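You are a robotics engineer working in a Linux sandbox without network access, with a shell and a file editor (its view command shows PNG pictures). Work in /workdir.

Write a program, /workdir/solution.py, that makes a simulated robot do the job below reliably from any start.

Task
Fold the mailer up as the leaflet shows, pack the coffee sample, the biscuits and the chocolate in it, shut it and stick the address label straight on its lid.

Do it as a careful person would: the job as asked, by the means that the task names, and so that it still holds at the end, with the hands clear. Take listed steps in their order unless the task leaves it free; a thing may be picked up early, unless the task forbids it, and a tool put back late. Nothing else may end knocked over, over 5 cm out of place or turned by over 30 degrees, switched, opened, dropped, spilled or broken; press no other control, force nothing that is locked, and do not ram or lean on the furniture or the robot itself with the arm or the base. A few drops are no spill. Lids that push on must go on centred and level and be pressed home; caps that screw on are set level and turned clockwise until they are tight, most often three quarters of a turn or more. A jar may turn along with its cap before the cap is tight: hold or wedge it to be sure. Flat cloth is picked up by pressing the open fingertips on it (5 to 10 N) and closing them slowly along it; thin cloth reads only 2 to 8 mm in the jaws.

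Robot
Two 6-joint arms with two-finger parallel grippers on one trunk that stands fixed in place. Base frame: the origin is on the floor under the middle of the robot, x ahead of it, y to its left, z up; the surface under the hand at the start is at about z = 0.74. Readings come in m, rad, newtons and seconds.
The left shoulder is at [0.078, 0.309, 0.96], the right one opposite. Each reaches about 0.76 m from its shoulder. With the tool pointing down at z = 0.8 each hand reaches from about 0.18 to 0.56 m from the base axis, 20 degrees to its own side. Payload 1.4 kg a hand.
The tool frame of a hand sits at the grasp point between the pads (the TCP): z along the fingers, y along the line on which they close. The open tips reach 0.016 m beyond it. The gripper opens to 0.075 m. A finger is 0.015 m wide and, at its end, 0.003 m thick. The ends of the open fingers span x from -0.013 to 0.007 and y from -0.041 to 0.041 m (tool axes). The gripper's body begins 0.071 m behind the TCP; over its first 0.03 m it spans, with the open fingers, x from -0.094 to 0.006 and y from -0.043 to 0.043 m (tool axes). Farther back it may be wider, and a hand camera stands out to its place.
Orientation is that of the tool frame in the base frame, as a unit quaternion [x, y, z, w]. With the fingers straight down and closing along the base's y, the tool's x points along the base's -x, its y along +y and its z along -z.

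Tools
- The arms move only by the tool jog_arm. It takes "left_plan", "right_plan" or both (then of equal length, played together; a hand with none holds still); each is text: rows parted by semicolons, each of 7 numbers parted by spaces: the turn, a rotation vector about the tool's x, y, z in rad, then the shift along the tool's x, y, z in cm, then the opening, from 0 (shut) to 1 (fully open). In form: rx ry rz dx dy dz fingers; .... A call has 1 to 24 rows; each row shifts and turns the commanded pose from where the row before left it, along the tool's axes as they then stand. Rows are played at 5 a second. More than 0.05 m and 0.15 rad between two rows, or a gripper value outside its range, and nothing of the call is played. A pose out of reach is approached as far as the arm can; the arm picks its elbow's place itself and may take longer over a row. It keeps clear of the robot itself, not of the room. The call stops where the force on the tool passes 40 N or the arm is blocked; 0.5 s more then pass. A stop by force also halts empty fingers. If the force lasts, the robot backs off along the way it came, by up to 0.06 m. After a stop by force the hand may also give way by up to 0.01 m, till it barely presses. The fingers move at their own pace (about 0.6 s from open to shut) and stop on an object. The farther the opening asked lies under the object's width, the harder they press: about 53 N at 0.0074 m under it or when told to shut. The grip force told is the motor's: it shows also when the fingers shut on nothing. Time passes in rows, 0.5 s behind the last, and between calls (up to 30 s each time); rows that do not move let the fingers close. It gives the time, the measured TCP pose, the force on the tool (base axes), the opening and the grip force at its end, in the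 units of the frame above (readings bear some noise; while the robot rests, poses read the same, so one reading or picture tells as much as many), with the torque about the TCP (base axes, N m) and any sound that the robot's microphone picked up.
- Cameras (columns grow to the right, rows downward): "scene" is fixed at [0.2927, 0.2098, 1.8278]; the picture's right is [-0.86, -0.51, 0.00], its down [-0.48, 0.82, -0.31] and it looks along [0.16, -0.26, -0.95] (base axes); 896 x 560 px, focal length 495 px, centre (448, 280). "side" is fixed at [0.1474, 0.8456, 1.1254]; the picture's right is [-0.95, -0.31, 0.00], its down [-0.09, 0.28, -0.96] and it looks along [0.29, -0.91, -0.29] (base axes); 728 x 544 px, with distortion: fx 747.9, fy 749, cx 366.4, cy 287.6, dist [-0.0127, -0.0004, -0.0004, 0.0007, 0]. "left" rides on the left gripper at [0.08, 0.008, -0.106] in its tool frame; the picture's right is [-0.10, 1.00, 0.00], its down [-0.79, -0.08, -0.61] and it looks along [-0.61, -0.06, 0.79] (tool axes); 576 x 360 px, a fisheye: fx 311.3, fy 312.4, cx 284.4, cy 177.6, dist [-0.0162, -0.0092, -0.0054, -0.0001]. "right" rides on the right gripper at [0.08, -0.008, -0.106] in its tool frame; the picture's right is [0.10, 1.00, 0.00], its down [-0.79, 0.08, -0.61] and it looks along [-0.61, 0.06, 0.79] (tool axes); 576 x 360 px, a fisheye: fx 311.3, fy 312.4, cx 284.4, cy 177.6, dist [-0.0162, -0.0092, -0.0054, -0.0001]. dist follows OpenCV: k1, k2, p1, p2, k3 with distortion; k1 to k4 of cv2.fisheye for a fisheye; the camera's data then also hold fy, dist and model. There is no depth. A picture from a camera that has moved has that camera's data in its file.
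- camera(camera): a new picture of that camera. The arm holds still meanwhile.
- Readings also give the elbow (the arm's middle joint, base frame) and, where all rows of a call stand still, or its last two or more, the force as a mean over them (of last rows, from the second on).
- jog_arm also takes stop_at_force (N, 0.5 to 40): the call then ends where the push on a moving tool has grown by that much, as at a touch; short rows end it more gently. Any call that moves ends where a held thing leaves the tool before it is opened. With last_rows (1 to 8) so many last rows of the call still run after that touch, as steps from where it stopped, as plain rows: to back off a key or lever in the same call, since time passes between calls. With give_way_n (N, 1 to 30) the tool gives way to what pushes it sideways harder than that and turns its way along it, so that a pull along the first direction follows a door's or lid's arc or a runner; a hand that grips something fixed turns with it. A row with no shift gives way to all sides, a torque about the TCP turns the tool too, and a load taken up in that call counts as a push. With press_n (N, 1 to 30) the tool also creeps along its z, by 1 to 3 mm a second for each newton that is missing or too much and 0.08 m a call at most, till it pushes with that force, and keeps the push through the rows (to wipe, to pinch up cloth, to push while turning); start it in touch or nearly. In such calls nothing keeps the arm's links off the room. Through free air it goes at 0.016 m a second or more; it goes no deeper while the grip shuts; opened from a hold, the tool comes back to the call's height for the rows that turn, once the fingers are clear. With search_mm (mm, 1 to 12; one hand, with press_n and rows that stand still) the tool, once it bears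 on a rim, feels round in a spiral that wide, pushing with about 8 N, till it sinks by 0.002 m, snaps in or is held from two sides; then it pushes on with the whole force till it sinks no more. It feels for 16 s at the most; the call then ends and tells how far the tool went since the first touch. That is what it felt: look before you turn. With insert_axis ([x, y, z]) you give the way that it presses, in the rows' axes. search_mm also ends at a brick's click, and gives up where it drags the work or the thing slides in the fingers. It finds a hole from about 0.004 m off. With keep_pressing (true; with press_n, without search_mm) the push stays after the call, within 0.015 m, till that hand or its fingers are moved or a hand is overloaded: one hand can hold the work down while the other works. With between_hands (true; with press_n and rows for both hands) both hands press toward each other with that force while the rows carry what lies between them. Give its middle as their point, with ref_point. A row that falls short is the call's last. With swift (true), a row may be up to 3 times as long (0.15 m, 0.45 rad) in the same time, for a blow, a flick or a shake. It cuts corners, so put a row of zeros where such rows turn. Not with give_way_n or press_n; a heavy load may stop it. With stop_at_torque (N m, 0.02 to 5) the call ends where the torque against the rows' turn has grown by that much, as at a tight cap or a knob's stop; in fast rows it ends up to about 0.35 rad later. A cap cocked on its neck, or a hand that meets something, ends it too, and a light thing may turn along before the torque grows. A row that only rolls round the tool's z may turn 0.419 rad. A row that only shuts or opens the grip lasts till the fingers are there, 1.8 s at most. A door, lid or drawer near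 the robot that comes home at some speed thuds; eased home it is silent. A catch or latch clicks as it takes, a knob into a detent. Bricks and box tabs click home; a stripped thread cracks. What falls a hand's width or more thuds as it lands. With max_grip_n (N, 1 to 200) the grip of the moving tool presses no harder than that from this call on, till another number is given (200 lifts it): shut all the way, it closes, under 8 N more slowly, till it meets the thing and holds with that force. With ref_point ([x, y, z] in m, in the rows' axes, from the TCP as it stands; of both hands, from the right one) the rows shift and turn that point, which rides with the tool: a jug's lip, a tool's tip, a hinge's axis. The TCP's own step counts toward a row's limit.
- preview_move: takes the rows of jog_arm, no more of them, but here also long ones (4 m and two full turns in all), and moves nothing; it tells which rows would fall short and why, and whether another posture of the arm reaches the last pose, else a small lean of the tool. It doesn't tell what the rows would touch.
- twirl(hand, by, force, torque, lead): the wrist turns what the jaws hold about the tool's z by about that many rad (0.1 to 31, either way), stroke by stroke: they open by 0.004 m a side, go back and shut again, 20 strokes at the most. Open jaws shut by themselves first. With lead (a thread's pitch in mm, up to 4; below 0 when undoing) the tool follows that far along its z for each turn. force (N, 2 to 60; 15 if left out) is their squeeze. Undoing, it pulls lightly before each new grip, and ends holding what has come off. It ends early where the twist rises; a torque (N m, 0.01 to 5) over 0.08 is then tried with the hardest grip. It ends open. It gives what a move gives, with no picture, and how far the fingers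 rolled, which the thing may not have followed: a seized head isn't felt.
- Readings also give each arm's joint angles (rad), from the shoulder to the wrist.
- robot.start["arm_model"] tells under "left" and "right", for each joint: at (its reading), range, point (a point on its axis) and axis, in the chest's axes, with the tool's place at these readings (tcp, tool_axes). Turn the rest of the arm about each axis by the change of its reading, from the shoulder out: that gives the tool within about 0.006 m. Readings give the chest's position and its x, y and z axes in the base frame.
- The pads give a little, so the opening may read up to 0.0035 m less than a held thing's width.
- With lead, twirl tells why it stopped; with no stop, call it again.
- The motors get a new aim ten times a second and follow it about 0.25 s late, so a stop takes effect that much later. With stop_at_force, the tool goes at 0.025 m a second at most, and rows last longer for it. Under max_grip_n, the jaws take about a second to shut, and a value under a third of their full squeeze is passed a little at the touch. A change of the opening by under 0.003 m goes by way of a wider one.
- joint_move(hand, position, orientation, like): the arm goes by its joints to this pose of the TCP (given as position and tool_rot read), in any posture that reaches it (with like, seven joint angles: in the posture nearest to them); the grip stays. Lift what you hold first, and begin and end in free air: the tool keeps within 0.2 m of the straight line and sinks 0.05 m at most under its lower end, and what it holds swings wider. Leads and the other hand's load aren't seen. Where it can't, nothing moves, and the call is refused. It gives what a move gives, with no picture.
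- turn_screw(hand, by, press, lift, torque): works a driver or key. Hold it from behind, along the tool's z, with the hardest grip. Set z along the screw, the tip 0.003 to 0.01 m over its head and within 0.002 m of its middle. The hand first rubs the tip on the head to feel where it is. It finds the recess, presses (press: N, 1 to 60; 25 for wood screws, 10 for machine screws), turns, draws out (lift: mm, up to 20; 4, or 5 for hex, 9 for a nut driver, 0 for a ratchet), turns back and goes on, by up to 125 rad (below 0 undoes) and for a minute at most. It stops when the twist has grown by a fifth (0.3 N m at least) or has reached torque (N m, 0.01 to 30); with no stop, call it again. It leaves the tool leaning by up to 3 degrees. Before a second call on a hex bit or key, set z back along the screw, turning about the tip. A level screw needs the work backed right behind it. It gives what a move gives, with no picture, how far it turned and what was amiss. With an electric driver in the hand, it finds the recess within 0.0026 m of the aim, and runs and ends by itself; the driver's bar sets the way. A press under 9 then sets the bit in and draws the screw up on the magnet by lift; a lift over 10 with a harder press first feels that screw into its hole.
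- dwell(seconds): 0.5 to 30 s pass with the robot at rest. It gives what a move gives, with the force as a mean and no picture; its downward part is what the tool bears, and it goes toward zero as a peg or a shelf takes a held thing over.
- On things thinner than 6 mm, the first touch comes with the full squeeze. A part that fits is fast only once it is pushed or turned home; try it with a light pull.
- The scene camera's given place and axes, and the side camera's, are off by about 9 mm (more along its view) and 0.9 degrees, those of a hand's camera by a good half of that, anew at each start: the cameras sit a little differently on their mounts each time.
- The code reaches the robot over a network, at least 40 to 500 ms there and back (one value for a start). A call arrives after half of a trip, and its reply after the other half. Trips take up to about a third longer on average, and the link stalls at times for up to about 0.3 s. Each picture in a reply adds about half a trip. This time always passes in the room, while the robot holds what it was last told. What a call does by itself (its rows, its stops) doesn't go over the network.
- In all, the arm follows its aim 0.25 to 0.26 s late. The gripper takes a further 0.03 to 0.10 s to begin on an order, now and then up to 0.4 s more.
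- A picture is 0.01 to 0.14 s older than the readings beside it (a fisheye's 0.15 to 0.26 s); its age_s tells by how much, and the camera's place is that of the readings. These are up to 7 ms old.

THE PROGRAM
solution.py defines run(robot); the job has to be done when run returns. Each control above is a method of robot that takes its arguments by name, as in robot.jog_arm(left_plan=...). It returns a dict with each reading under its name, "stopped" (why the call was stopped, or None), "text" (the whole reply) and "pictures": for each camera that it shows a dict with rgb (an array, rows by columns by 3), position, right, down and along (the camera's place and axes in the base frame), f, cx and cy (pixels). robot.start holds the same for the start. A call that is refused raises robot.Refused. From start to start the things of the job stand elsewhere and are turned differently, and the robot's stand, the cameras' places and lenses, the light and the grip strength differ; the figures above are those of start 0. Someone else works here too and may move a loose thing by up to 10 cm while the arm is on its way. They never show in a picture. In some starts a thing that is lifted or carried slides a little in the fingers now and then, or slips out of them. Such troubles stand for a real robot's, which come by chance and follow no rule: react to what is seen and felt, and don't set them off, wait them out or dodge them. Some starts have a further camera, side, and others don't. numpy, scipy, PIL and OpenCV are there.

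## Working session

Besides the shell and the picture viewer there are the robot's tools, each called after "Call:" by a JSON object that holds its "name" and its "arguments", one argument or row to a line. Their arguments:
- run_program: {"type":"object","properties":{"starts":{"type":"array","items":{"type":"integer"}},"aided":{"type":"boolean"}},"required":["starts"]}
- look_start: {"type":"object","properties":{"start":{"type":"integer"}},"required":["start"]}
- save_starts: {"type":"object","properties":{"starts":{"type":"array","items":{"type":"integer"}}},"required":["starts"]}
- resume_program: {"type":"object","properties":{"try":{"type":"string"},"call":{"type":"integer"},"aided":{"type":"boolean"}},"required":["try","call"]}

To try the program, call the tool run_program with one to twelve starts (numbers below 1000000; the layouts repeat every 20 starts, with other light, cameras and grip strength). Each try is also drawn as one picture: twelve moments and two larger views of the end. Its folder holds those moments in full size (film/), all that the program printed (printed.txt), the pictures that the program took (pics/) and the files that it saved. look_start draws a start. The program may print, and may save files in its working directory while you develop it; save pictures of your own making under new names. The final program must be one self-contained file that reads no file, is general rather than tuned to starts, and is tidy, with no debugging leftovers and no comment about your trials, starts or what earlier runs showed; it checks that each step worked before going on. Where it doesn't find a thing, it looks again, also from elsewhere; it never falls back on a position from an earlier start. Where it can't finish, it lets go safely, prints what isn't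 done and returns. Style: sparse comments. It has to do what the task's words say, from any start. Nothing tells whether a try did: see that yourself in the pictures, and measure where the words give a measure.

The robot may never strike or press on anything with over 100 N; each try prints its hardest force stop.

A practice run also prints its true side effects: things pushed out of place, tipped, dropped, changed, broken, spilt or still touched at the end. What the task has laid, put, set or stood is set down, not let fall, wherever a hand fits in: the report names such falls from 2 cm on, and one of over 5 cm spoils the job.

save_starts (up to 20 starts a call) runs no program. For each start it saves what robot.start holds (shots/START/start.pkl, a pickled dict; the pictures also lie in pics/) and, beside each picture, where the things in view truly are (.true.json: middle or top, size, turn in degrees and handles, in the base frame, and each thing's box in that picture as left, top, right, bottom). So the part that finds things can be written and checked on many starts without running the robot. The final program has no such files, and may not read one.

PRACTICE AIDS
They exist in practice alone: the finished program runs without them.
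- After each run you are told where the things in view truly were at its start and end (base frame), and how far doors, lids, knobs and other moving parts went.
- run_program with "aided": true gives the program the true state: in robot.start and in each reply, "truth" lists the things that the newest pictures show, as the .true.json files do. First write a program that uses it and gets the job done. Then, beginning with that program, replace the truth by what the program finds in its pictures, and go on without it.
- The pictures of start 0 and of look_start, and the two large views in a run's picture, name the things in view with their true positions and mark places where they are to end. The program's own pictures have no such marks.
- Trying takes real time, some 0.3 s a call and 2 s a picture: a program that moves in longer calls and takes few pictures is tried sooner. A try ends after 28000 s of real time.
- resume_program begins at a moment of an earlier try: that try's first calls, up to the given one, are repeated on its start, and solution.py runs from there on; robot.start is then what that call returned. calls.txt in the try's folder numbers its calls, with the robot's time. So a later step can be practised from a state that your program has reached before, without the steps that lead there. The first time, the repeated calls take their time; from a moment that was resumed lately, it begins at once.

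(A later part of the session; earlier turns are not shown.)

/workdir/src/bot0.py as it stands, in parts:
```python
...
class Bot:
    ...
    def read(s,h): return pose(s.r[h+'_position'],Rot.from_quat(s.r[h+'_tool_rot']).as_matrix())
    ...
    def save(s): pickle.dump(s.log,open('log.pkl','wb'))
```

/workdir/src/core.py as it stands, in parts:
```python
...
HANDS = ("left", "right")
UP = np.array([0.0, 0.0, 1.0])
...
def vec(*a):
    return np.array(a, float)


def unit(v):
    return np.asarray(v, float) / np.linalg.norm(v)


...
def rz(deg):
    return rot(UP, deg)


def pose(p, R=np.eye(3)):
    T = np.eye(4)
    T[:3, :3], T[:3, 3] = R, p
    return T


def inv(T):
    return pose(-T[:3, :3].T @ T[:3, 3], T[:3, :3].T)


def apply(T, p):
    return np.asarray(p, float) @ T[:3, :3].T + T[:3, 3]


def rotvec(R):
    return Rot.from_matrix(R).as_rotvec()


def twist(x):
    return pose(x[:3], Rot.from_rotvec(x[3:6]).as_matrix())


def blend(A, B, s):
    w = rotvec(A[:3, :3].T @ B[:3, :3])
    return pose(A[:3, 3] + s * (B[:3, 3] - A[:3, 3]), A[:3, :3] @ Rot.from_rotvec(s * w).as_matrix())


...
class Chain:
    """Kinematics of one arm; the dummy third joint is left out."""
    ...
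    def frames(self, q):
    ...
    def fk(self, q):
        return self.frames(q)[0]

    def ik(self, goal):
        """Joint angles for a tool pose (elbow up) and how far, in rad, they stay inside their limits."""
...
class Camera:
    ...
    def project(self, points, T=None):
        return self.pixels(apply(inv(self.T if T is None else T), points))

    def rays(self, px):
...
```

View /workdir/tmp/m.png

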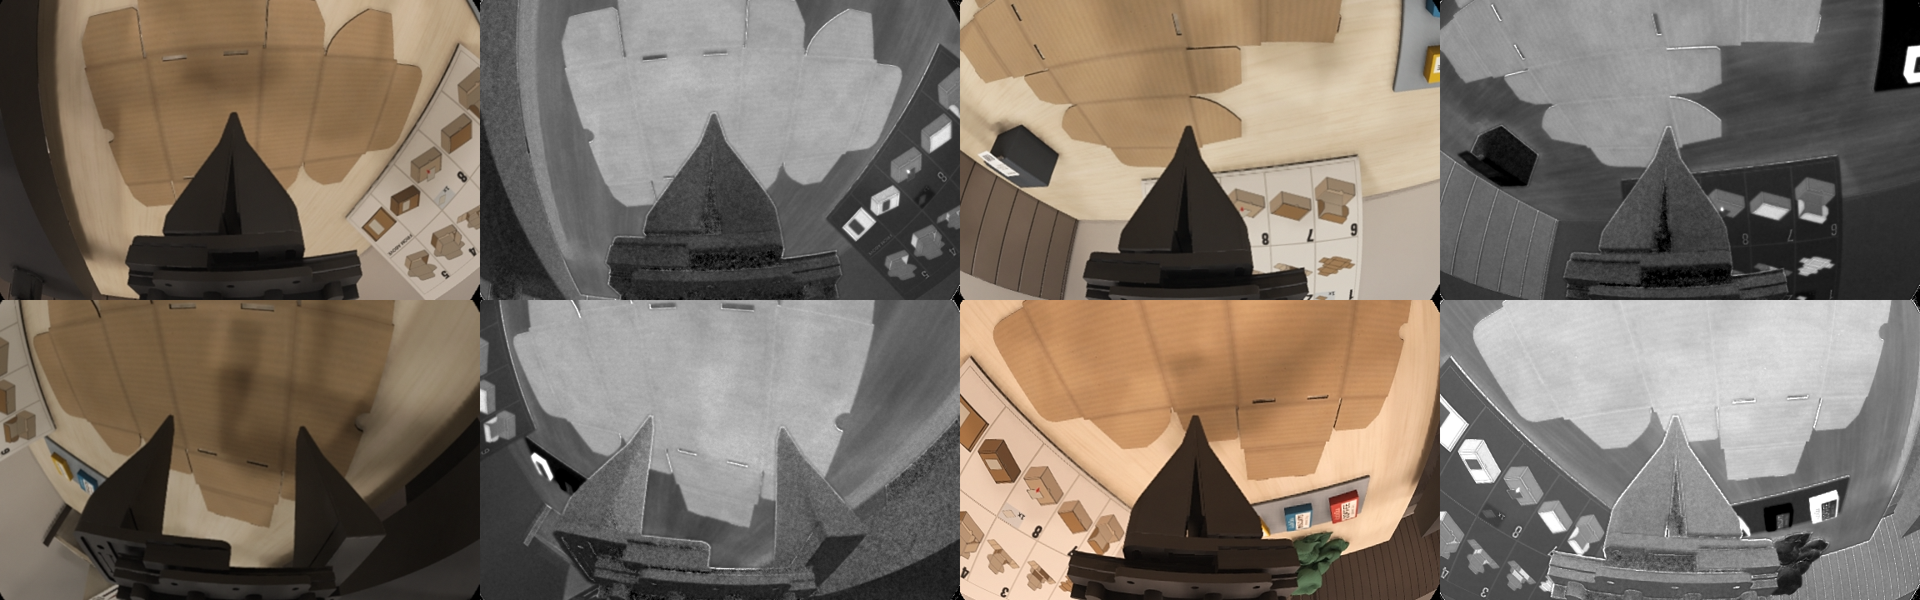

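```bash
cd /workdir; cat > src/model.py <<'E'


# The mailer's frame: origin in the middle of its floor panel, x toward the lid, y to the left.
TABLE = 0.74
HALF = 0.0015
SIDES = {"left": 1, "right": -1}


def mirrored(half):
    return half + [(u, -v) for u, v in half[::-1]]


def build_panels():
    """name: (parent, point on the crease, direction away from the crease, outline), in mm on the flat blank."""
    P = {"floor": (None, (0, 0), (1, 0), mirrored([(-59, 93.2), (59, 93.2)]))}
    P["front"] = ("floor", (-59, 0), (-1, 0), mirrored([(-129, 90), (-59, 90)]))
    P["back"] = ("floor", (59, 0), (1, 0), mirrored([(59, 90), (130.2, 90)]))
    P["lid"] = ("back", (130.2, 0), (1, 0), mirrored([(130.2, 81.5), (243.5, 81.5)]))
    P["tuck"] = ("lid", (243.5, 0), (1, 0), mirrored([(243.5, 77), (288, 77), (297, 74.5), (303.5, 68), (306, 59)]))
    for side, s in SIDES.items():
        def add(name, parent, v, outline):
            P[f"{side} {name}"] = (parent, (0, s * v), (0, s), [(a, s * b) for a, b in outline])
        ear = [(62.5, 90), (127, 90), (127, 119), (111, 144), (62.5, 144)]
        add("front ear", "front", 90, [(-a, b) for a, b in ear])
        add("back ear", "back", 90, ear)
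        add("outer", "floor", 93.2, [(-59, 93.2), (59, 93.2), (59, 164.3), (-59, 164.3)])
        add("top", f"{side} outer", 164.3, [(-55.5, 164.3), (55.5, 164.3), (55.5, 171.3), (-55.5, 171.3)])
        add("inner", f"{side} top", 171.3, [(-55.5, 171.3), (55.5, 171.3), (52, 239), (-52, 239)])
        add("wing", "lid", 81.5, [(132, 81.5), (238, 81.5), (215, 143), (183, 143), (166, 132), (151, 118), (139, 101)])
    panels = {}
    for name, (parent, at, away, outline) in P.items():
        pts = np.array(outline, float) / 1000
        if cv2.contourArea(pts.astype(np.float32), True) < 0:
            pts = pts[::-1]
        panels[name] = (parent, vec(*at, 0) / 1000, np.cross(vec(*away, 0), UP), pts)
    return panels


PANELS = build_panels()
NAMES = list(PANELS)


def fold(angles):
    """Pose of each panel in the mailer's frame for the given crease angles in degrees."""
    out = {}
    for name, (parent, at, axis, _) in PANELS.items():
        T = out[parent] if parent else np.eye(4)
        if angles.get(name):
            R = cv2.Rodrigues(axis * np.radians(angles[name]))[0]
            T = T @ pose(at - R @ at, R)
        out[name] = T
    return np.array(list(out.values()))


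def outline_samples(spacing=0.004):
    index, points, normals = [], [], []
    for k, (_, _, _, pts) in enumerate(PANELS.values()):
        for a, b in zip(pts, np.roll(pts, -1, 0)):
            n = max(1, int(np.linalg.norm(b - a) / spacing))
            for s in (np.arange(n) + 0.5) / n:
                p = a + s * (b - a)
                notch = p[0] < -0.12 and abs(p[1]) < 0.014
                tab = abs(p[1]) > 0.235 and 0.016 < abs(p[0]) < 0.046
                if not (notch or tab):
                    index.append(k), points.append((*p, 0)), normals.append(unit((b[1] - a[1], a[0] - b[0], 0)))
    return np.array(index), np.array(points), np.array(normals)


RIM_PANEL, RIM, RIM_OUT = outline_samples()


def cast(placed, origin, rays):
    """Distance to, and index of, the first panel that each ray meets (-1 for none)."""
    depth, first = np.full(len(rays), np.inf), np.full(len(rays), -1)
    for k, (T, (_, _, _, pts)) in enumerate(zip(placed, PANELS.values())):
        o, d = apply(inv(T), origin), rays @ T[:3, :3]
        edge = np.roll(pts, -1, 0) - pts
        out = np.c_[edge[:, 1], -edge[:, 0]]
        for z in (-HALF, 0, HALF):
            t = (z - o[2]) / np.where(np.abs(d[:, 2]) < 1e-9, 1e-9, d[:, 2])
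            hit = (t > 0) & (t < depth) & ((o[:2] + t[:, None] * d[:, :2]) @ out.T <= (pts * out).sum(1)).all(1)
            depth[hit], first[hit] = t[hit], k
    return depth, first


def sample(image, px):
    shape = px.shape[:-1]
    px = px.astype(np.float32).reshape(shape[0], -1, 2)
    out = cv2.remap(image, px[..., 0], px[..., 1], cv2.INTER_LINEAR, borderMode=cv2.BORDER_CONSTANT, borderValue=np.nan)
    return out.reshape(shape)


class View(Camera):
    """A picture prepared for finding card: its brownness, and where the dark robot hides things."""

    def __init__(self, pic):
        super().__init__(pic)
        f = cv2.GaussianBlur(self.rgb.astype(np.float32), (0, 0), 0.7) + 4
        self.brown = np.log(f[..., 0] / f[..., 2])
        self.light = np.log(f.mean(2))
        dark = (f.max(2) < 0.36 * np.percentile(f.max(2), 85)).astype(np.uint8)
        dark = cv2.dilate(cv2.morphologyEx(dark, cv2.MORPH_OPEN, np.ones((4, 4), np.uint8)), np.ones((7, 7), np.uint8))
        self.dark = dark > 0
        self.clean = np.where(self.dark, np.nan, self.brown).astype(np.float32)

    def silhouette(self, T, placed, reach, use=None):
        """Outline points with card on one side and none on the other, and where the picture shows them."""
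        M = placed[RIM_PANEL]
        P = np.einsum("nij,nj->ni", M[:, :3, :3], RIM) + M[:, :3, 3]
        along = np.einsum("nij,nj->ni", M[:, :3, :3], np.cross(UP, RIM_OUT))
        out = np.einsum("nij,nj->ni", M[:, :3, :3], RIM_OUT)
        px = self.project(P, T)
        t = self.project(P + 0.001 * along, T) - px
        n = np.c_[t[:, 1], -t[:, 0]] / (np.linalg.norm(t, axis=1, keepdims=True) + 1e-9)
        n *= np.sign(((self.project(P + 0.001 * out, T) - px) * n).sum(1) + 1e-12)[:, None]
        lift = HALF * np.sign(((self.project(P + 0.001 * M[:, :3, 2], T) - px) * n).sum(1))
        local = RIM + lift[:, None] * UP
        px = self.project(P + lift[:, None] * M[:, :3, 2], T)
        h, w = self.brown.shape
        ok = (px > 3).all(1) & (px < (w - 4, h - 4)).all(1) & (apply(inv(T), P)[:, 2] > 0.01)
        if use is not None:
            ok &= np.isin(RIM_PANEL, [NAMES.index(name) for name in use])
        k = np.flatnonzero(ok)
        for d in (1.5, 4, min(reach, 12)):
            k = k[cast(placed, T[:3, 3], self.rays(px[k] + d * n[k]) @ T[:3, :3].T)[1] < 0]
        if not len(k):
            return k, local[k], n[k], px[k], np.zeros(0)
        s = np.arange(-reach - 4, reach + 4.1, 0.5)
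        prof = sample(self.clean, px[k, None] + s[None, :, None] * n[k, None])
        c = np.nan_to_num(prof).cumsum(1)
        bad = np.isnan(prof).cumsum(1)
        wide = (2 * c[:, 7:-8] - c[:, :-15] - c[:, 14:-1]) / 7
        step = np.where(bad[:, 14:-1] > bad[:, :-15], -1, wide)
        at = s[7:-8] + 0.25
        best = np.argmax(np.minimum(step, 0.3) * (1 - 0.3 * (at / (reach + 1)) ** 2), 1)
        rows = np.arange(len(k))
        near = np.clip(best[:, None] + np.arange(-3, 4), 0, len(at) - 1)
        peak = np.maximum(step[rows[:, None], near] - 0.7 * step[rows, best][:, None], 0) + 1e-9
        shift = (peak * at[near]).sum(1) / peak.sum(1)
        strength = np.where(np.isnan(prof[:, len(s) // 2]), np.nan, step[rows, best])
        return k, local[k], n[k], px[k] + shift[:, None] * n[k], strength


def fit_outline(views, state, x, sigma, reaches, use=None):
    """Fits x, where state(x) gives the cameras' poses in the mailer's frame and the crease angles.

    Returns x, its information matrix and the share of the visible outline that agrees."""
    prior, x, sigma = np.array(x, float), np.array(x, float), np.array(sigma, float)
    for reach in reaches:
        cams, angles = state(x)
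        placed = fold(angles)
        found, seen = [], 0
        for view, T in zip(views, cams):
            k, local, n, target, strength = view.silhouette(T, placed, reach, use)
            good = np.nan_to_num(strength) > 0.08
            seen += np.isfinite(strength).sum()
            found.append((RIM_PANEL[k[good]], local[good], n[good], target[good]))

        def residuals(x):
            cams, angles = state(x)
            placed, r = fold(angles), []
            for view, T, (panel, local, n, target) in zip(views, cams, found):
                P = np.einsum("nij,nj->ni", placed[panel, :3, :3], local) + placed[panel, :3, 3]
                r.append(((view.project(P, T) - target) * n).sum(1))
            return np.concatenate(r)

        r0, x0 = residuals(x), x.copy()
        J = np.array([(residuals(x + d) - r0) * 100 for d in np.diag(sigma) / 100]).T
        z = np.zeros(len(x))
        for scale in np.geomspace(reach, max(0.6, reach / 6), 6):
            w = 0.3 / (1 + ((r0 + J @ z) / scale) ** 2) ** 2 / max(1, reach / 6) ** 2
            H = (J * w[:, None]).T @ J
            z = -np.linalg.solve(H + np.eye(len(x)), J.T @ (w * r0) + (x0 - prior) / sigma)
        x = x0 + z * sigma
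    agree = int((np.abs(residuals(x)) < 1.5).sum())
    return x, H / np.outer(sigma, sigma), agree, seen
E
cat > dev.py <<'E'
import sys,pickle,glob,os,time
import numpy as np
np.set_printoptions(suppress=True,linewidth=220,precision=3)
for f in ('core','model'): exec(open(f'/workdir/src/{f}.py').read(),globals())
from PIL import Image
def overlay(v,T,angles,z=2):
    im=cv2.resize(v.rgb,None,fx=z,fy=z,interpolation=cv2.INTER_CUBIC); placed=fold(angles)
    M=placed[RIM_PANEL]; P=np.einsum('nij,nj->ni',M[:,:3,:3],RIM)+M[:,:3,3]
    d=P-T[:3,3]; L=np.linalg.norm(d,axis=1); dep,_=cast(placed,T[:3,3],d/L[:,None])
    for p,vis in zip(v.project(P,T),dep>L-0.008):
        if vis and abs(p).max()<3000: cv2.circle(im,tuple(np.round((p+.5)*z-.5).astype(int).tolist()),1,(0,255,255),-1)
    return im
def show(ims,cols,w=None,out='/workdir/tmp/m.png'):
    w=w or ims[0].shape[1]; h=int(w*ims[0].shape[0]/ims[0].shape[1])
    M=np.zeros((-(-len(ims)//cols)*h,cols*w,3),np.uint8)
    for k,i in enumerate(ims): M[k//cols*h:k//cols*h+h,k%cols*w:k%cols*w+w]=cv2.resize(i,(w,h),interpolation=cv2.INTER_AREA)
    Image.fromarray(M).save(out)
E
cat > tmp/a.py <<'E'
exec(open('dev.py').read())
out={}
for run,F in (('005_start11',pose((0.346,-0.016,0.7415),rz(17))),('005_start8',pose((0.344,-0.008,0.7415),rz(-19)))):
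  L=pickle.load(open(f'runs/{run}/log.pkl','rb')); ims=[]; out[run]=[]
  for k,r in enumerate(L):
    h,p=next(iter(r['pictures'].items())); v=View(p); t0=time.time()
    T0=inv(F)@v.T
    piv=pose((0,0,0.0))
    st=lambda x:([T0@twist(x)],{})
    x,H,a,s=fit_outline([v],st,np.zeros(6),[.015]*3+[.05]*3,(36,30,24,16,10,6,4,3))
    C=v.T@twist(x)
    if h!='scene':
        Tr=pose(r['read'][h+'_position'],Rot.from_quat(r['read'][h+'_tool_rot']).as_matrix())
        Tt=C@inv(v.T)@Tr
        if k%3==0: print(k,h,a,s,'dTCP',(Tt[:3,3]-Tr[:3,3])*1e3,'drot',np.degrees(rotvec(Tt[:3,:3]@Tr[:3,:3].T)),'sd',np.sqrt(np.diag(np.linalg.inv(H)))[[0,1,2]]*1e3,'%.2fs'%(time.time()-t0))
        out[run].append(dict(h=h,Tr=Tr,Tt=Tt,C=C,Cr=v.T,q=np.delete(r['read'][h+'_joint angles'],2),a=a,s=s,H=H,x=x,F=F,k=k,force=r['read'][h+'_force']))
    else: print('scene',a,s,x)
    ims.append(overlay(v,T0@twist(x),{}))
  show(ims[1:45:8],3,640)
pickle.dump(out,open('tmp/cal.pkl','wb'))
E
python3 tmp/a.py
```

```text
scene 414 414 [ 0.003 -0.007  0.014 -0.005 -0.002  0.011]
3 left 261 268 dTCP [12.267 -4.534  8.085] drot [ 2.608 -2.01  -7.463] sd [1.341 1.14  0.407] 0.28s
6 left 208 223 dTCP [4.192 0.89  2.864] drot [ 3.002 -2.692 -7.144] sd [1.724 0.905 0.485] 0.28s
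9 left 195 197 dTCP [ 3.766 -9.484  8.141] drot [ 3.284 -3.378 -6.346] sd [1.64  1.269 0.736] 0.22s
12 left 219 227 dTCP [3.736 2.318 3.071] drot [ 2.926 -3.435 -6.844] sd [1.452 0.629 0.455] 0.28s
15 left 199 214 dTCP [ 3.499 -1.165  0.477] drot [ 3.239 -3.54  -6.578] sd [2.08  1.128 0.576] 0.24s
18 left 102 216 dTCP [ -5.094  -3.21  -14.956] drot [-2.28  -5.912 -2.813] sd [3.813 3.553 1.518] 0.22s
21 left 198 203 dTCP [ 8.464 -4.06   6.483] drot [ 2.661 -3.835 -6.363] sd [3.375 2.588 1.432] 0.25s
24 right 205 210 dTCP [  5.827 -17.745  -1.076] drot [-4.365  1.351 -0.025] sd [2.876 1.144 1.009] 0.22s
27 right 216 228 dTCP [  4.496 -16.286  -8.209] drot [-3.921  1.951 -0.862] sd [2.347 1.975 0.907] 0.26s
30 right 215 225 dTCP [  5.332 -21.303  -2.289] drot [-4.537  1.105 -0.854] sd [1.328 1.297 1.026] 0.29s
33 right 268 271 dTCP [  1.008 -17.085  -3.432] drot [-4.314  1.155 -1.173] sd [1.824 0.936 0.545] 0.26s
36 right 244 245 dTCP [  9.02  -16.164   6.651] drot [-4.508  0.5    0.184] sd [1.723 1.931 1.103] 0.20s
39 right 226 229 dTCP [ -1.756 -12.687  -0.346] drot [-3.863  2.227 -0.226] sd [2.219 1.035 0.866] 0.19s
42 right 257 259 dTCP [  3.203 -15.55    1.581] drot [-4.945  0.39  -0.35 ] sd [1.778 1.227 0.711] 0.19s
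scene 407 409 [-0.009 -0.003  0.024 -0.007 -0.003  0.019]
3 left 257 261 dTCP [-0.142  6.284 -0.09 ] drot [-1.002  0.018  1.899] sd [1.46  1.498 0.464] 0.21s
6 left 218 229 dTCP [-5.069  4.98  -0.561] drot [-0.796 -0.364  2.144] sd [1.332 0.832 0.45 ] 0.23s
9 left 247 269 dTCP [5.058 3.291 1.23 ] drot [-0.827  0.911  1.501] sd [1.119 0.931 0.403] 0.25s
12 left 259 263 dTCP [-5.6   4.05 -1.  ] drot [-0.792 -0.634  1.953] sd [1.609 0.777 0.391] 0.26s
15 left 186 202 dTCP [-6.486  2.575  0.309] drot [-0.562  0.179  2.132] sd [1.557 1.156 0.694] 0.24s
18 left 250 258 dTCP [ 0.568  8.04  -1.168] drot [-1.158  0.587  1.579] sd [1.848 1.075 0.502] 0.29s
21 left 190 194 dTCP [ 6.376  5.24  -0.66 ] drot [-0.235  0.86   1.921] sd [3.011 1.48  1.245] 0.19s
24 right 219 230 dTCP [-2.087 -3.193  0.464] drot [-1.578  1.505  3.407] sd [1.892 1.115 0.773] 0.19s
27 right 226 234 dTCP [-1.391 -6.509  0.057] drot [-1.471  0.543  3.385] sd [2.012 1.194 0.672] 0.18s
30 right 174 187 dTCP [ 1.876 -5.843 -0.973] drot [-2.31   0.367  2.924] sd [1.995 0.874 0.742] 0.18s
33 right 248 275 dTCP [-2.437 -3.386 -0.051] drot [-2.028  1.156  2.784] sd [1.197 0.847 0.492] 0.23s
36 right 214 224 dTCP [-0.616 -7.674 -2.858] drot [-2.583  0.064  3.427] sd [1.761 1.135 0.642] 0.19s
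39 right 200 207 dTCP [-0.238 -5.802 -1.984] drot [-2.01  -0.113  2.62 ] sd [2.931 0.954 1.112] 0.17s
42 right 190 216 dTCP [ 1.36  -6.209  0.225] drot [-1.743  0.852  3.358] sd [1.495 0.801 0.421] 0.23s
```

View /workdir/tmp/m.png

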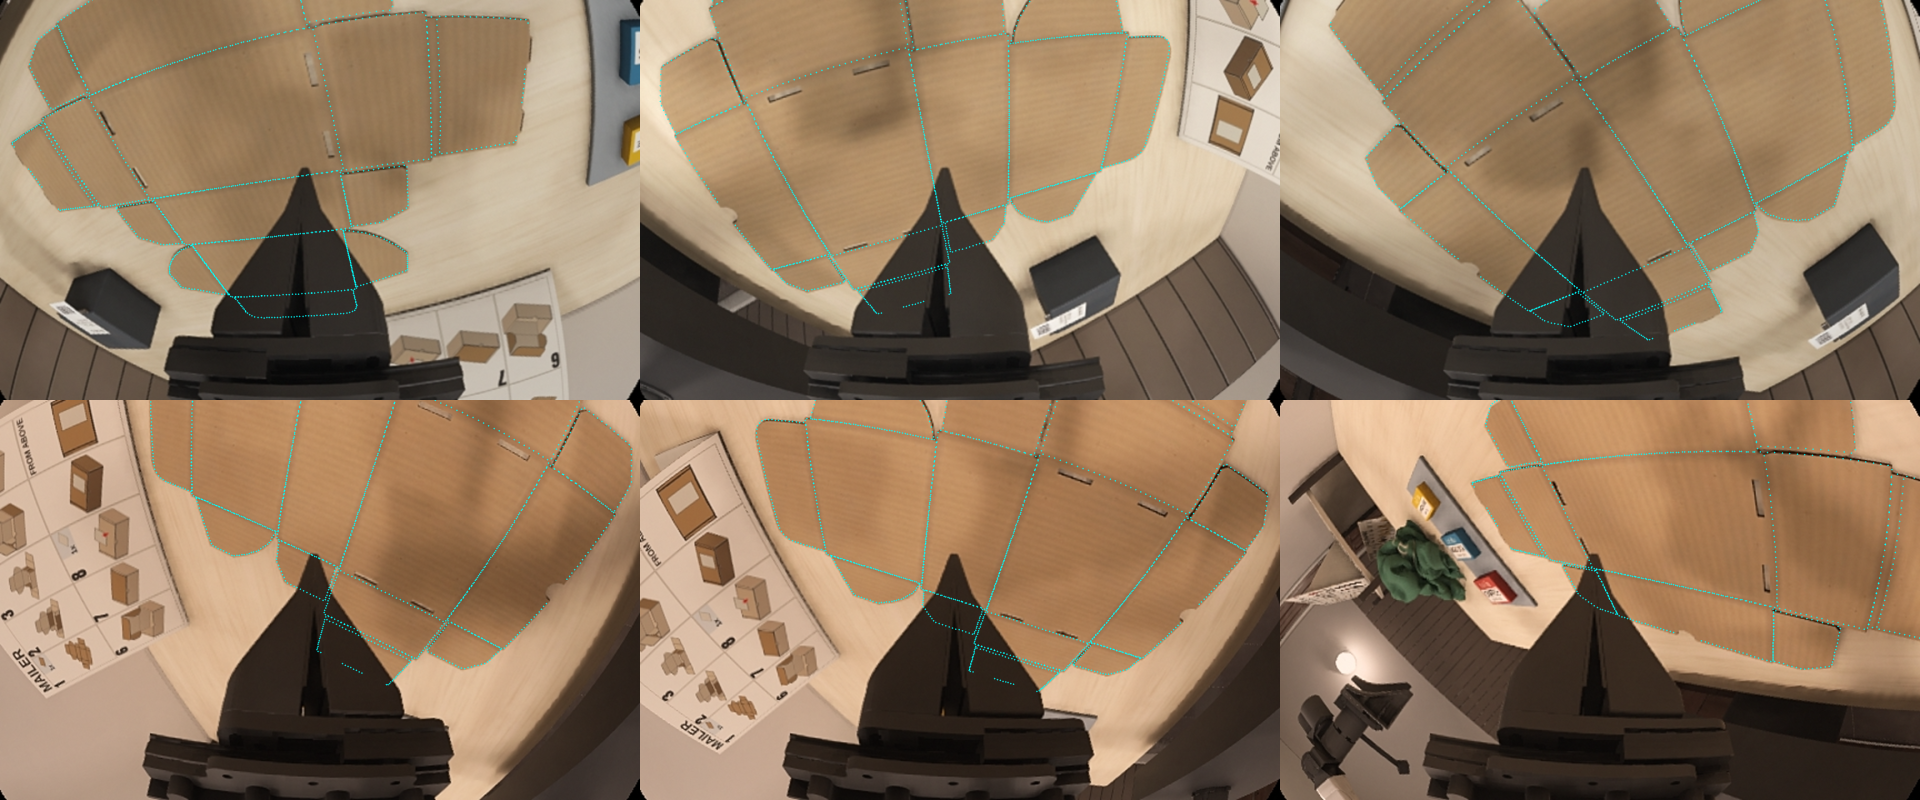

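```bash
cd /workdir; cat > tmp/b.py <<'E'
exec(open('dev.py').read())
from scipy.optimize import least_squares
out=pickle.load(open('tmp/cal.pkl','rb'))
for run,D in out.items():
  m=pickle.load(open(f"shots/{run.split('start')[1]}/start.pkl",'rb'))['arm_model']
  for h in HANDS:
    ch=Chain(m[h],vec(0,0,.96)); d=[e for e in D if e['h']==h and e['a']>0.85*e['s']]
    def pred(x,e,mode):
        q=e['q']; T,pts,ax=ch.frames(q)
        com=[(pts[1]+pts[2])/2,(pts[2]+pts[3])/2,pts[3],apply(T,(-0.04,0,-0.11))]; mass=[1.4,1.0,0.5,1.0]; first=[1,2,3,5]
        tq=np.array([sum(mm*np.cross(c-pts[j],(0,0,-9.81))@ax[j] for c,mm,f in zip(com,mass,first) if f>=j) for j in range(6)])
        dq=x[:6]+('g' in mode)*x[6:12]*tq
        E=ch.fk(q+dq)@inv(T)
        B=pose(ch.point[0])@twist(x[12:18]*('b' in mode))@pose(-ch.point[0])
        W=pose((.35,0,.8))@twist(x[24:30]*('w' in mode))@pose((-.35,0,-.8))
        return W@B@E@e['Cr']@twist(x[18:24])
    sig=np.r_[[.04]*6,[.01]*6,[.01]*3,[.02]*3,[.004]*3,[.008]*3,[.02]*3,[.1]*3]
    for mode in ('','g','gb','w','gw'):
        def res(x):
            r=[]
            for e in d:
                Dl=inv(e['C'])@pred(x,e,mode); v=np.r_[Dl[:3,3],rotvec(Dl[:3,:3])]
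                Cv=np.linalg.inv(e['H'])*0.3+np.diag([.0005]*3+[.002]*3)**2
                r.append(np.linalg.solve(np.linalg.cholesky(Cv),v))
            return np.r_[np.concatenate(r),x/sig]
        s=least_squares(res,np.zeros(30),x_scale=sig,loss='soft_l1'); x=s.x
        er=[];ea=[]
        for e in d:
            X=inv(e['Cr'])@e['Tr']; A=pred(x,e,mode)@X; Bt=e['C']@X; er.append(A[:3,3]-Bt[:3,3]); ea.append(np.degrees(rotvec(A[:3,:3]@Bt[:3,:3].T)))
        print(run,h,'%3s'%mode,len(d),'%.0f'%s.cost,'rms',np.std(er,0)*1e3,np.std(ea,0),'off',np.degrees(x[:6]).round(1),'g',np.degrees(x[7:11]).round(2),'cam',(x[18:21]*1e3).round(1),np.degrees(x[21:24]).round(1), 'B',((x[12:15]+x[24:27])*1e3).round(1),np.degrees(x[15:18]+x[27:30]).round(1))
E
python3 tmp/b.py
```

```text
005_start11 left     21 108 rms [1.917 2.187 0.925] [0.201 0.185 0.237] off [ 1.6  1.  -1.8  0.6  3.2 -6.2] g [ 0.  0. -0.  0.] cam [ 2.5  3.7 -1.6] [-0.2 -0.3 -0.2] B [0. 0. 0.] [ 0. -0.  0.]
005_start11 left   g 21 101 rms [1.81  2.043 0.862] [0.24  0.229 0.241] off [ 1.6  1.  -1.5  0.7  3.2 -6.1] g [-0.01 -0.09  0.79 -0.79] cam [ 2.6  2.7 -0.4] [-0.2 -0.3 -0.2] B [ 0. -0. -0.] [ 0. -0.  0.]
005_start11 left  gb 21 64 rms [1.147 1.549 0.74 ] [0.281 0.185 0.232] off [ 0.9 -1.3  0.5 -0.1  2.9 -6.6] g [0.09 0.07 0.5  0.3 ] cam [ 2.5  3.8 -1.3] [-0.2 -0.3 -0.2] B [ 4.5 -9.1 -1.8] [-0.2 -0.5 -0.2]
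005_start11 left   w 21 70 rms [1.222 1.615 0.79 ] [0.264 0.167 0.236] off [ 0.6  0.7  0.5 -0.5  2.9 -6.6] g [-0.  0.  0. -0.] cam [ 2.3  4.3 -2.1] [-0.2 -0.3 -0.2] B [  1.8 -10.6   6.8] [-0.4 -0.7 -0.5]
005_start11 left  gw 21 63 rms [1.146 1.547 0.739] [0.282 0.186 0.232] off [ 0.6 -1.3  0.5 -0.1  2.9 -6.6] g [0.09 0.06 0.5  0.32] cam [ 2.5  3.9 -1.4] [-0.2 -0.3 -0.2] B [  3.  -12.    1.6] [-0.2 -0.5 -0.5]
005_start11 right     22 212 rms [1.912 3.042 2.503] [0.234 0.252 0.245] off [-0.6  2.4 -2.7  4.4  2.2 -0.7] g [-0.  0. -0. -0.] cam [ 0.8 -0.2 -5.6] [-0.1  0.1  0. ] B [ 0.  0. -0.] [ 0. -0.  0.]
005_start11 right   g 22 167 rms [1.49  2.892 1.272] [0.403 0.206 0.236] off [-0.6  4.  -2.4  3.8  2.  -0.6] g [-0.15 -0.05  0.14 -1.72] cam [ 0.7  1.7 -7.9] [-0.  -0.1 -0.1] B [-0. -0. -0.] [-0. -0. -0.]
005_start11 right  gb 22 61 rms [0.927 0.999 0.69 ] [0.13  0.155 0.235] off [ 0.4 -0.2  1.6  3.   1.9  0.4] g [ 0.04 -0.01  0.42  0.29] cam [ 0.6  0.2 -6.6] [-0.1 -0.1 -0.1] B [17.8  4.4 -0.5] [ 0.3 -0.7  0.1]
005_start11 right   w 22 63 rms [0.947 1.04  0.676] [0.153 0.155 0.233] off [-0.2  0.6  1.6  2.8  1.9  0.4] g [-0. -0.  0.  0.] cam [ 0.5  0.9 -7.3] [-0.1 -0.1 -0.1] B [15.   8.3  6.2] [ 0.3 -0.8  0.7]
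005_start11 right  gw 22 60 rms [0.926 0.995 0.692] [0.13  0.156 0.235] off [-0.2 -0.2  1.6  3.   1.9  0.4] g [ 0.04 -0.02  0.42  0.3 ] cam [ 0.6  0.2 -6.6] [-0.1 -0.1 -0.1] B [15.6  8.7  4.8] [ 0.3 -0.8  0.7]
005_start8 left     22 82 rms [1.023 1.541 1.048] [0.165 0.168 0.177] off [-0.1 -0.1  0.8 -0.8 -0.1  1.6] g [ 0. -0. -0. -0.] cam [ 4.8 -3.4 -5.2] [-0.5 -0.2 -0.4] B [ 0. -0.  0.] [ 0. -0.  0.]
005_start8 left   g 22 77 rms [0.905 1.501 1.004] [0.163 0.136 0.177] off [-0.1 -1.   0.5 -0.6 -0.2  1.6] g [ 0.06  0.06  0.37 -0.02] cam [ 4.7 -4.6 -3.6] [-0.5 -0.2 -0.4] B [ 0. -0.  0.] [0. 0. 0.]
005_start8 left  gb 22 59 rms [0.929 1.077 0.632] [0.153 0.129 0.173] off [ 0.1 -0.9  0.6 -0.7 -0.8  2.1] g [0.08 0.11 0.41 0.7 ] cam [ 4.9 -4.4 -4.3] [-0.5 -0.1 -0.4] B [ 3.9  0.8 -1.1] [ 0.2 -0.9 -0. ]
005_start8 left   w 22 66 rms [1.074 1.194 0.623] [0.183 0.173 0.177] off [-0.2  0.7  0.7 -0.9 -0.7  2.1] g [0. 0. 0. 0.] cam [ 4.9 -3.7 -5.5] [-0.6 -0.1 -0.4] B [2.4 0.6 4.9] [ 0.1 -1.  -0.3]
005_start8 left  gw 22 59 rms [0.931 1.073 0.631] [0.154 0.129 0.174] off [-0.2 -0.9  0.6 -0.7 -0.8  2.1] g [0.08 0.1  0.41 0.72] cam [ 4.9 -4.4 -4.3] [-0.5 -0.1 -0.4] B [ 3.9 -0.7  2.6] [ 0.2 -0.9 -0.4]
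005_start8 right     22 129 rms [1.445 1.844 1.034] [0.234 0.229 0.415] off [-0.5  1.  -1.   1.9  0.3 -3.5] g [ 0. -0.  0. -0.] cam [ 0.8  1.8 -1.6] [-0.1  0.5  0.1] B [-0. -0. -0.] [-0.  0.  0.]
005_start8 right   g 22 116 rms [1.376 1.85  0.777] [0.223 0.183 0.417] off [-0.5  1.2 -1.   1.9  0.2 -3.5] g [-0.03 -0.02  0.55 -0.02] cam [ 1.1  1.2 -1.3] [-0.   0.3  0.1] B [-0. -0.  0.] [ 0. -0.  0.]
005_start8 right  gb 22 87 rms [1.09  1.411 0.72 ] [0.195 0.211 0.41 ] off [-0.3  0.1  0.9  1.5 -0.1 -3.4] g [ 0.07 -0.04  0.7   1.15] cam [ 0.7  1.1 -1.9] [-0.1  0.4  0.1] B [ 7.   5.2 -1.2] [ 0.4 -1.2 -0.1]
005_start8 right   w 22 93 rms [1.138 1.48  0.702] [0.226 0.212 0.412] off [-0.3  1.2  0.6  1.3 -0.  -3.4] g [-0. -0.  0.  0.] cam [ 0.6  2.3 -3.2] [-0.   0.4  0.1] B [8.7 4.4 7.6] [ 0.4 -1.1 -0.1]
005_start8 right  gw 22 86 rms [1.088 1.404 0.72 ] [0.197 0.212 0.41 ] off [-0.3  0.1  0.9  1.6 -0.1 -3.4] g [ 0.07 -0.04  0.7   1.2 ] cam [ 0.7  1.1 -1.9] [-0.1  0.4  0.1] B [10.2  5.5  7.2] [ 0.5 -1.2 -0.1]
```

```bash
cd /workdir; cat > tmp/c.py <<'E'
exec(open('dev.py').read())
import re
for run in ('005_start11','005_start8'):
  m=pickle.load(open(f"shots/{run.split('start')[1]}/start.pkl",'rb'))['arm_model']
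  for h in HANDS:
    ch=Chain(m[h],vec(0,0,.96))
    L=[r for r in pickle.load(open(f'runs/{run}/log.pkl','rb')) if h in r['pictures']]
    lines=[l for l in open(f'runs/{run}/printed.txt') if l.startswith(h[0]+' [')][1:-1]
    prev=None;R=[]
    for l,r in zip(lines,L):
        a=[np.array(x.split(),float) for x in re.findall(r'\[([^\]]*)\]',l)[:3]]
        Tr=pose(r['read'][h+'_position'],Rot.from_quat(r['read'][h+'_tool_rot']).as_matrix())
        Tc=pose(a[0],Rot.from_rotvec(-np.radians(a[2])).as_matrix()@Tr[:3,:3])
        qc=ch.ik(Tc)[0];qr=ch.ik(Tr)[0]
        if prev is not None: R.append((np.sign(qc-ch.ik(blend(prev,Tc,0.8))[0]),np.degrees(qc-qr)))
        prev=Tc
    s=np.array([r[0] for r in R]);e=np.array([r[1] for r in R])
    fit=[np.linalg.lstsq(np.c_[s[:,j],np.ones(len(s))],e[:,j],rcond=None)[0] for j in range(6)]
    print(run,h,'db',np.array(fit)[:,0],'bias',np.array(fit)[:,1],'res',np.std(e-s*np.array(fit)[:,0],0))
def tips(v,guess):
    out=[]
    for g in guess:
        x0,y0=int(g[0])-26,int(g[1])-30
        roi=cv2.resize(v.rgb[y0:y0+60,x0:x0+52].max(2).astype(np.float32),None,fx=4,fy=4,interpolation=cv2.INTER_CUBIC)
        lo,hi=np.percentile(roi,3),np.percentile(roi,50)
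        n,lab,st,_=cv2.connectedComponentsWithStats((roi<(lo+hi)/2).astype(np.uint8))
        k=1+np.argmax(st[1:,4]); ys,xs=np.nonzero(lab==k); top=ys.min()
        out.append((x0+(xs[(ys>=top+8)&(ys<top+20)].mean()+.5)/4-.5,y0+top/4-.5,hi/lo))
    return np.array(out)
for run in ('005_start11','005_start8'):
  for h in HANDS:
    R=[]
    for r in pickle.load(open(f'runs/{run}/log.pkl','rb')):
        if h not in r['pictures'] or r['read'][h+'_grip_width']<0.07: continue
        v=Camera(r['pictures'][h]); Tr=pose(r['read'][h+'_position'],Rot.from_quat(r['read'][h+'_tool_rot']).as_matrix())
        g=v.project(apply(Tr,[(0.003,-0.039,0.016),(0.003,0.039,0.016)])); R.append(tips(v,g).ravel())
    print(run,h,g.ravel(),np.median(R,0),np.std(R,0))
R=[]
for i in range(20):
    s=pickle.load(open(f'shots/{i}/start.pkl','rb'))
    for h in HANDS:
        v=Camera(s['pictures'][h]);Tr=pose(s[h+'_position'],Rot.from_quat(s[h+'_tool_rot']).as_matrix())
        g=v.project(apply(Tr,[(0.003,-0.039,0.016),(0.003,0.039,0.016)])); t=tips(v,g)
        if t[:,2].min()<2.5: continue
        d=v.rays(t[:,:2])@(inv(Tr)@v.T)[:3,:3].T; o=(inv(Tr)@v.T)[:3,3]
        P=o+d*((0.016-o[2])/d[:,2])[:,None]; R.append(np.r_[P[:,0].mean(),P[:,1].mean(),P[1,1]-P[0,1],P[1,0]-P[0,0],v.f[0]/1e3,o])
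R=np.array(R)*1e3;print(len(R),np.median(R,0),R.mean(0),R.std(0))
E
python3 tmp/c.py
```

```text
005_start11 left db [0.286 0.794 0.596 0.477 0.32  0.434] bias [ 0.053 -0.035  0.095 -0.076  0.113 -0.063] res [0.112 0.203 0.334 0.266 0.289 0.124]
005_start11 right db [0.331 0.692 0.6   0.518 0.436 0.518] bias [-0.072 -0.053 -0.022 -0.153  0.03  -0.193] res [0.115 0.306 0.258 0.212 0.193 0.161]
005_start8 left db [0.298 0.707 0.552 0.409 0.303 0.422] bias [-0.029 -0.171  0.135  0.042  0.064 -0.091] res [0.087 0.198 0.298 0.251 0.268 0.161]
005_start8 right db [0.273 0.703 0.57  0.421 0.497 0.503] bias [-0.158 -0.084 -0.064  0.061 -0.176 -0.425] res [0.146 0.342 0.392 0.306 0.242 0.19 ]
005_start11 left [204.851 155.272 368.472 142.022] [199.932 142.25    3.298 363.858 128.25    3.364] [3.028 3.375 0.496 0.168 0.072 0.259]
005_start11 right [201.287 140.532 365.143 154.04 ] [203.62  137.5     3.684 363.465 151.      2.935] [0.157 0.144 0.464 0.219 0.072 0.688]
005_start8 left [202.263 157.346 365.485 143.964] [195.091 157.75    3.465 357.169 144.25    3.427] [0.207 0.111 0.383 0.501 0.096 0.467]
005_start8 right [201.359 141.966 364.854 155.351] [199.485 131.25    3.595 362.181 145.75    3.158] [6.628 5.254 0.386 6.365 4.737 0.639]
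29 [   5.951   -0.732   76.999   -0.099  311.3     79.345   -7.434 -105.907] [   6.025   -0.619   78.372   -0.598  311.3     79.348   -2.838 -105.779] [3.629 3.286 4.691 1.84  0.    1.004 7.336 1.021]
```

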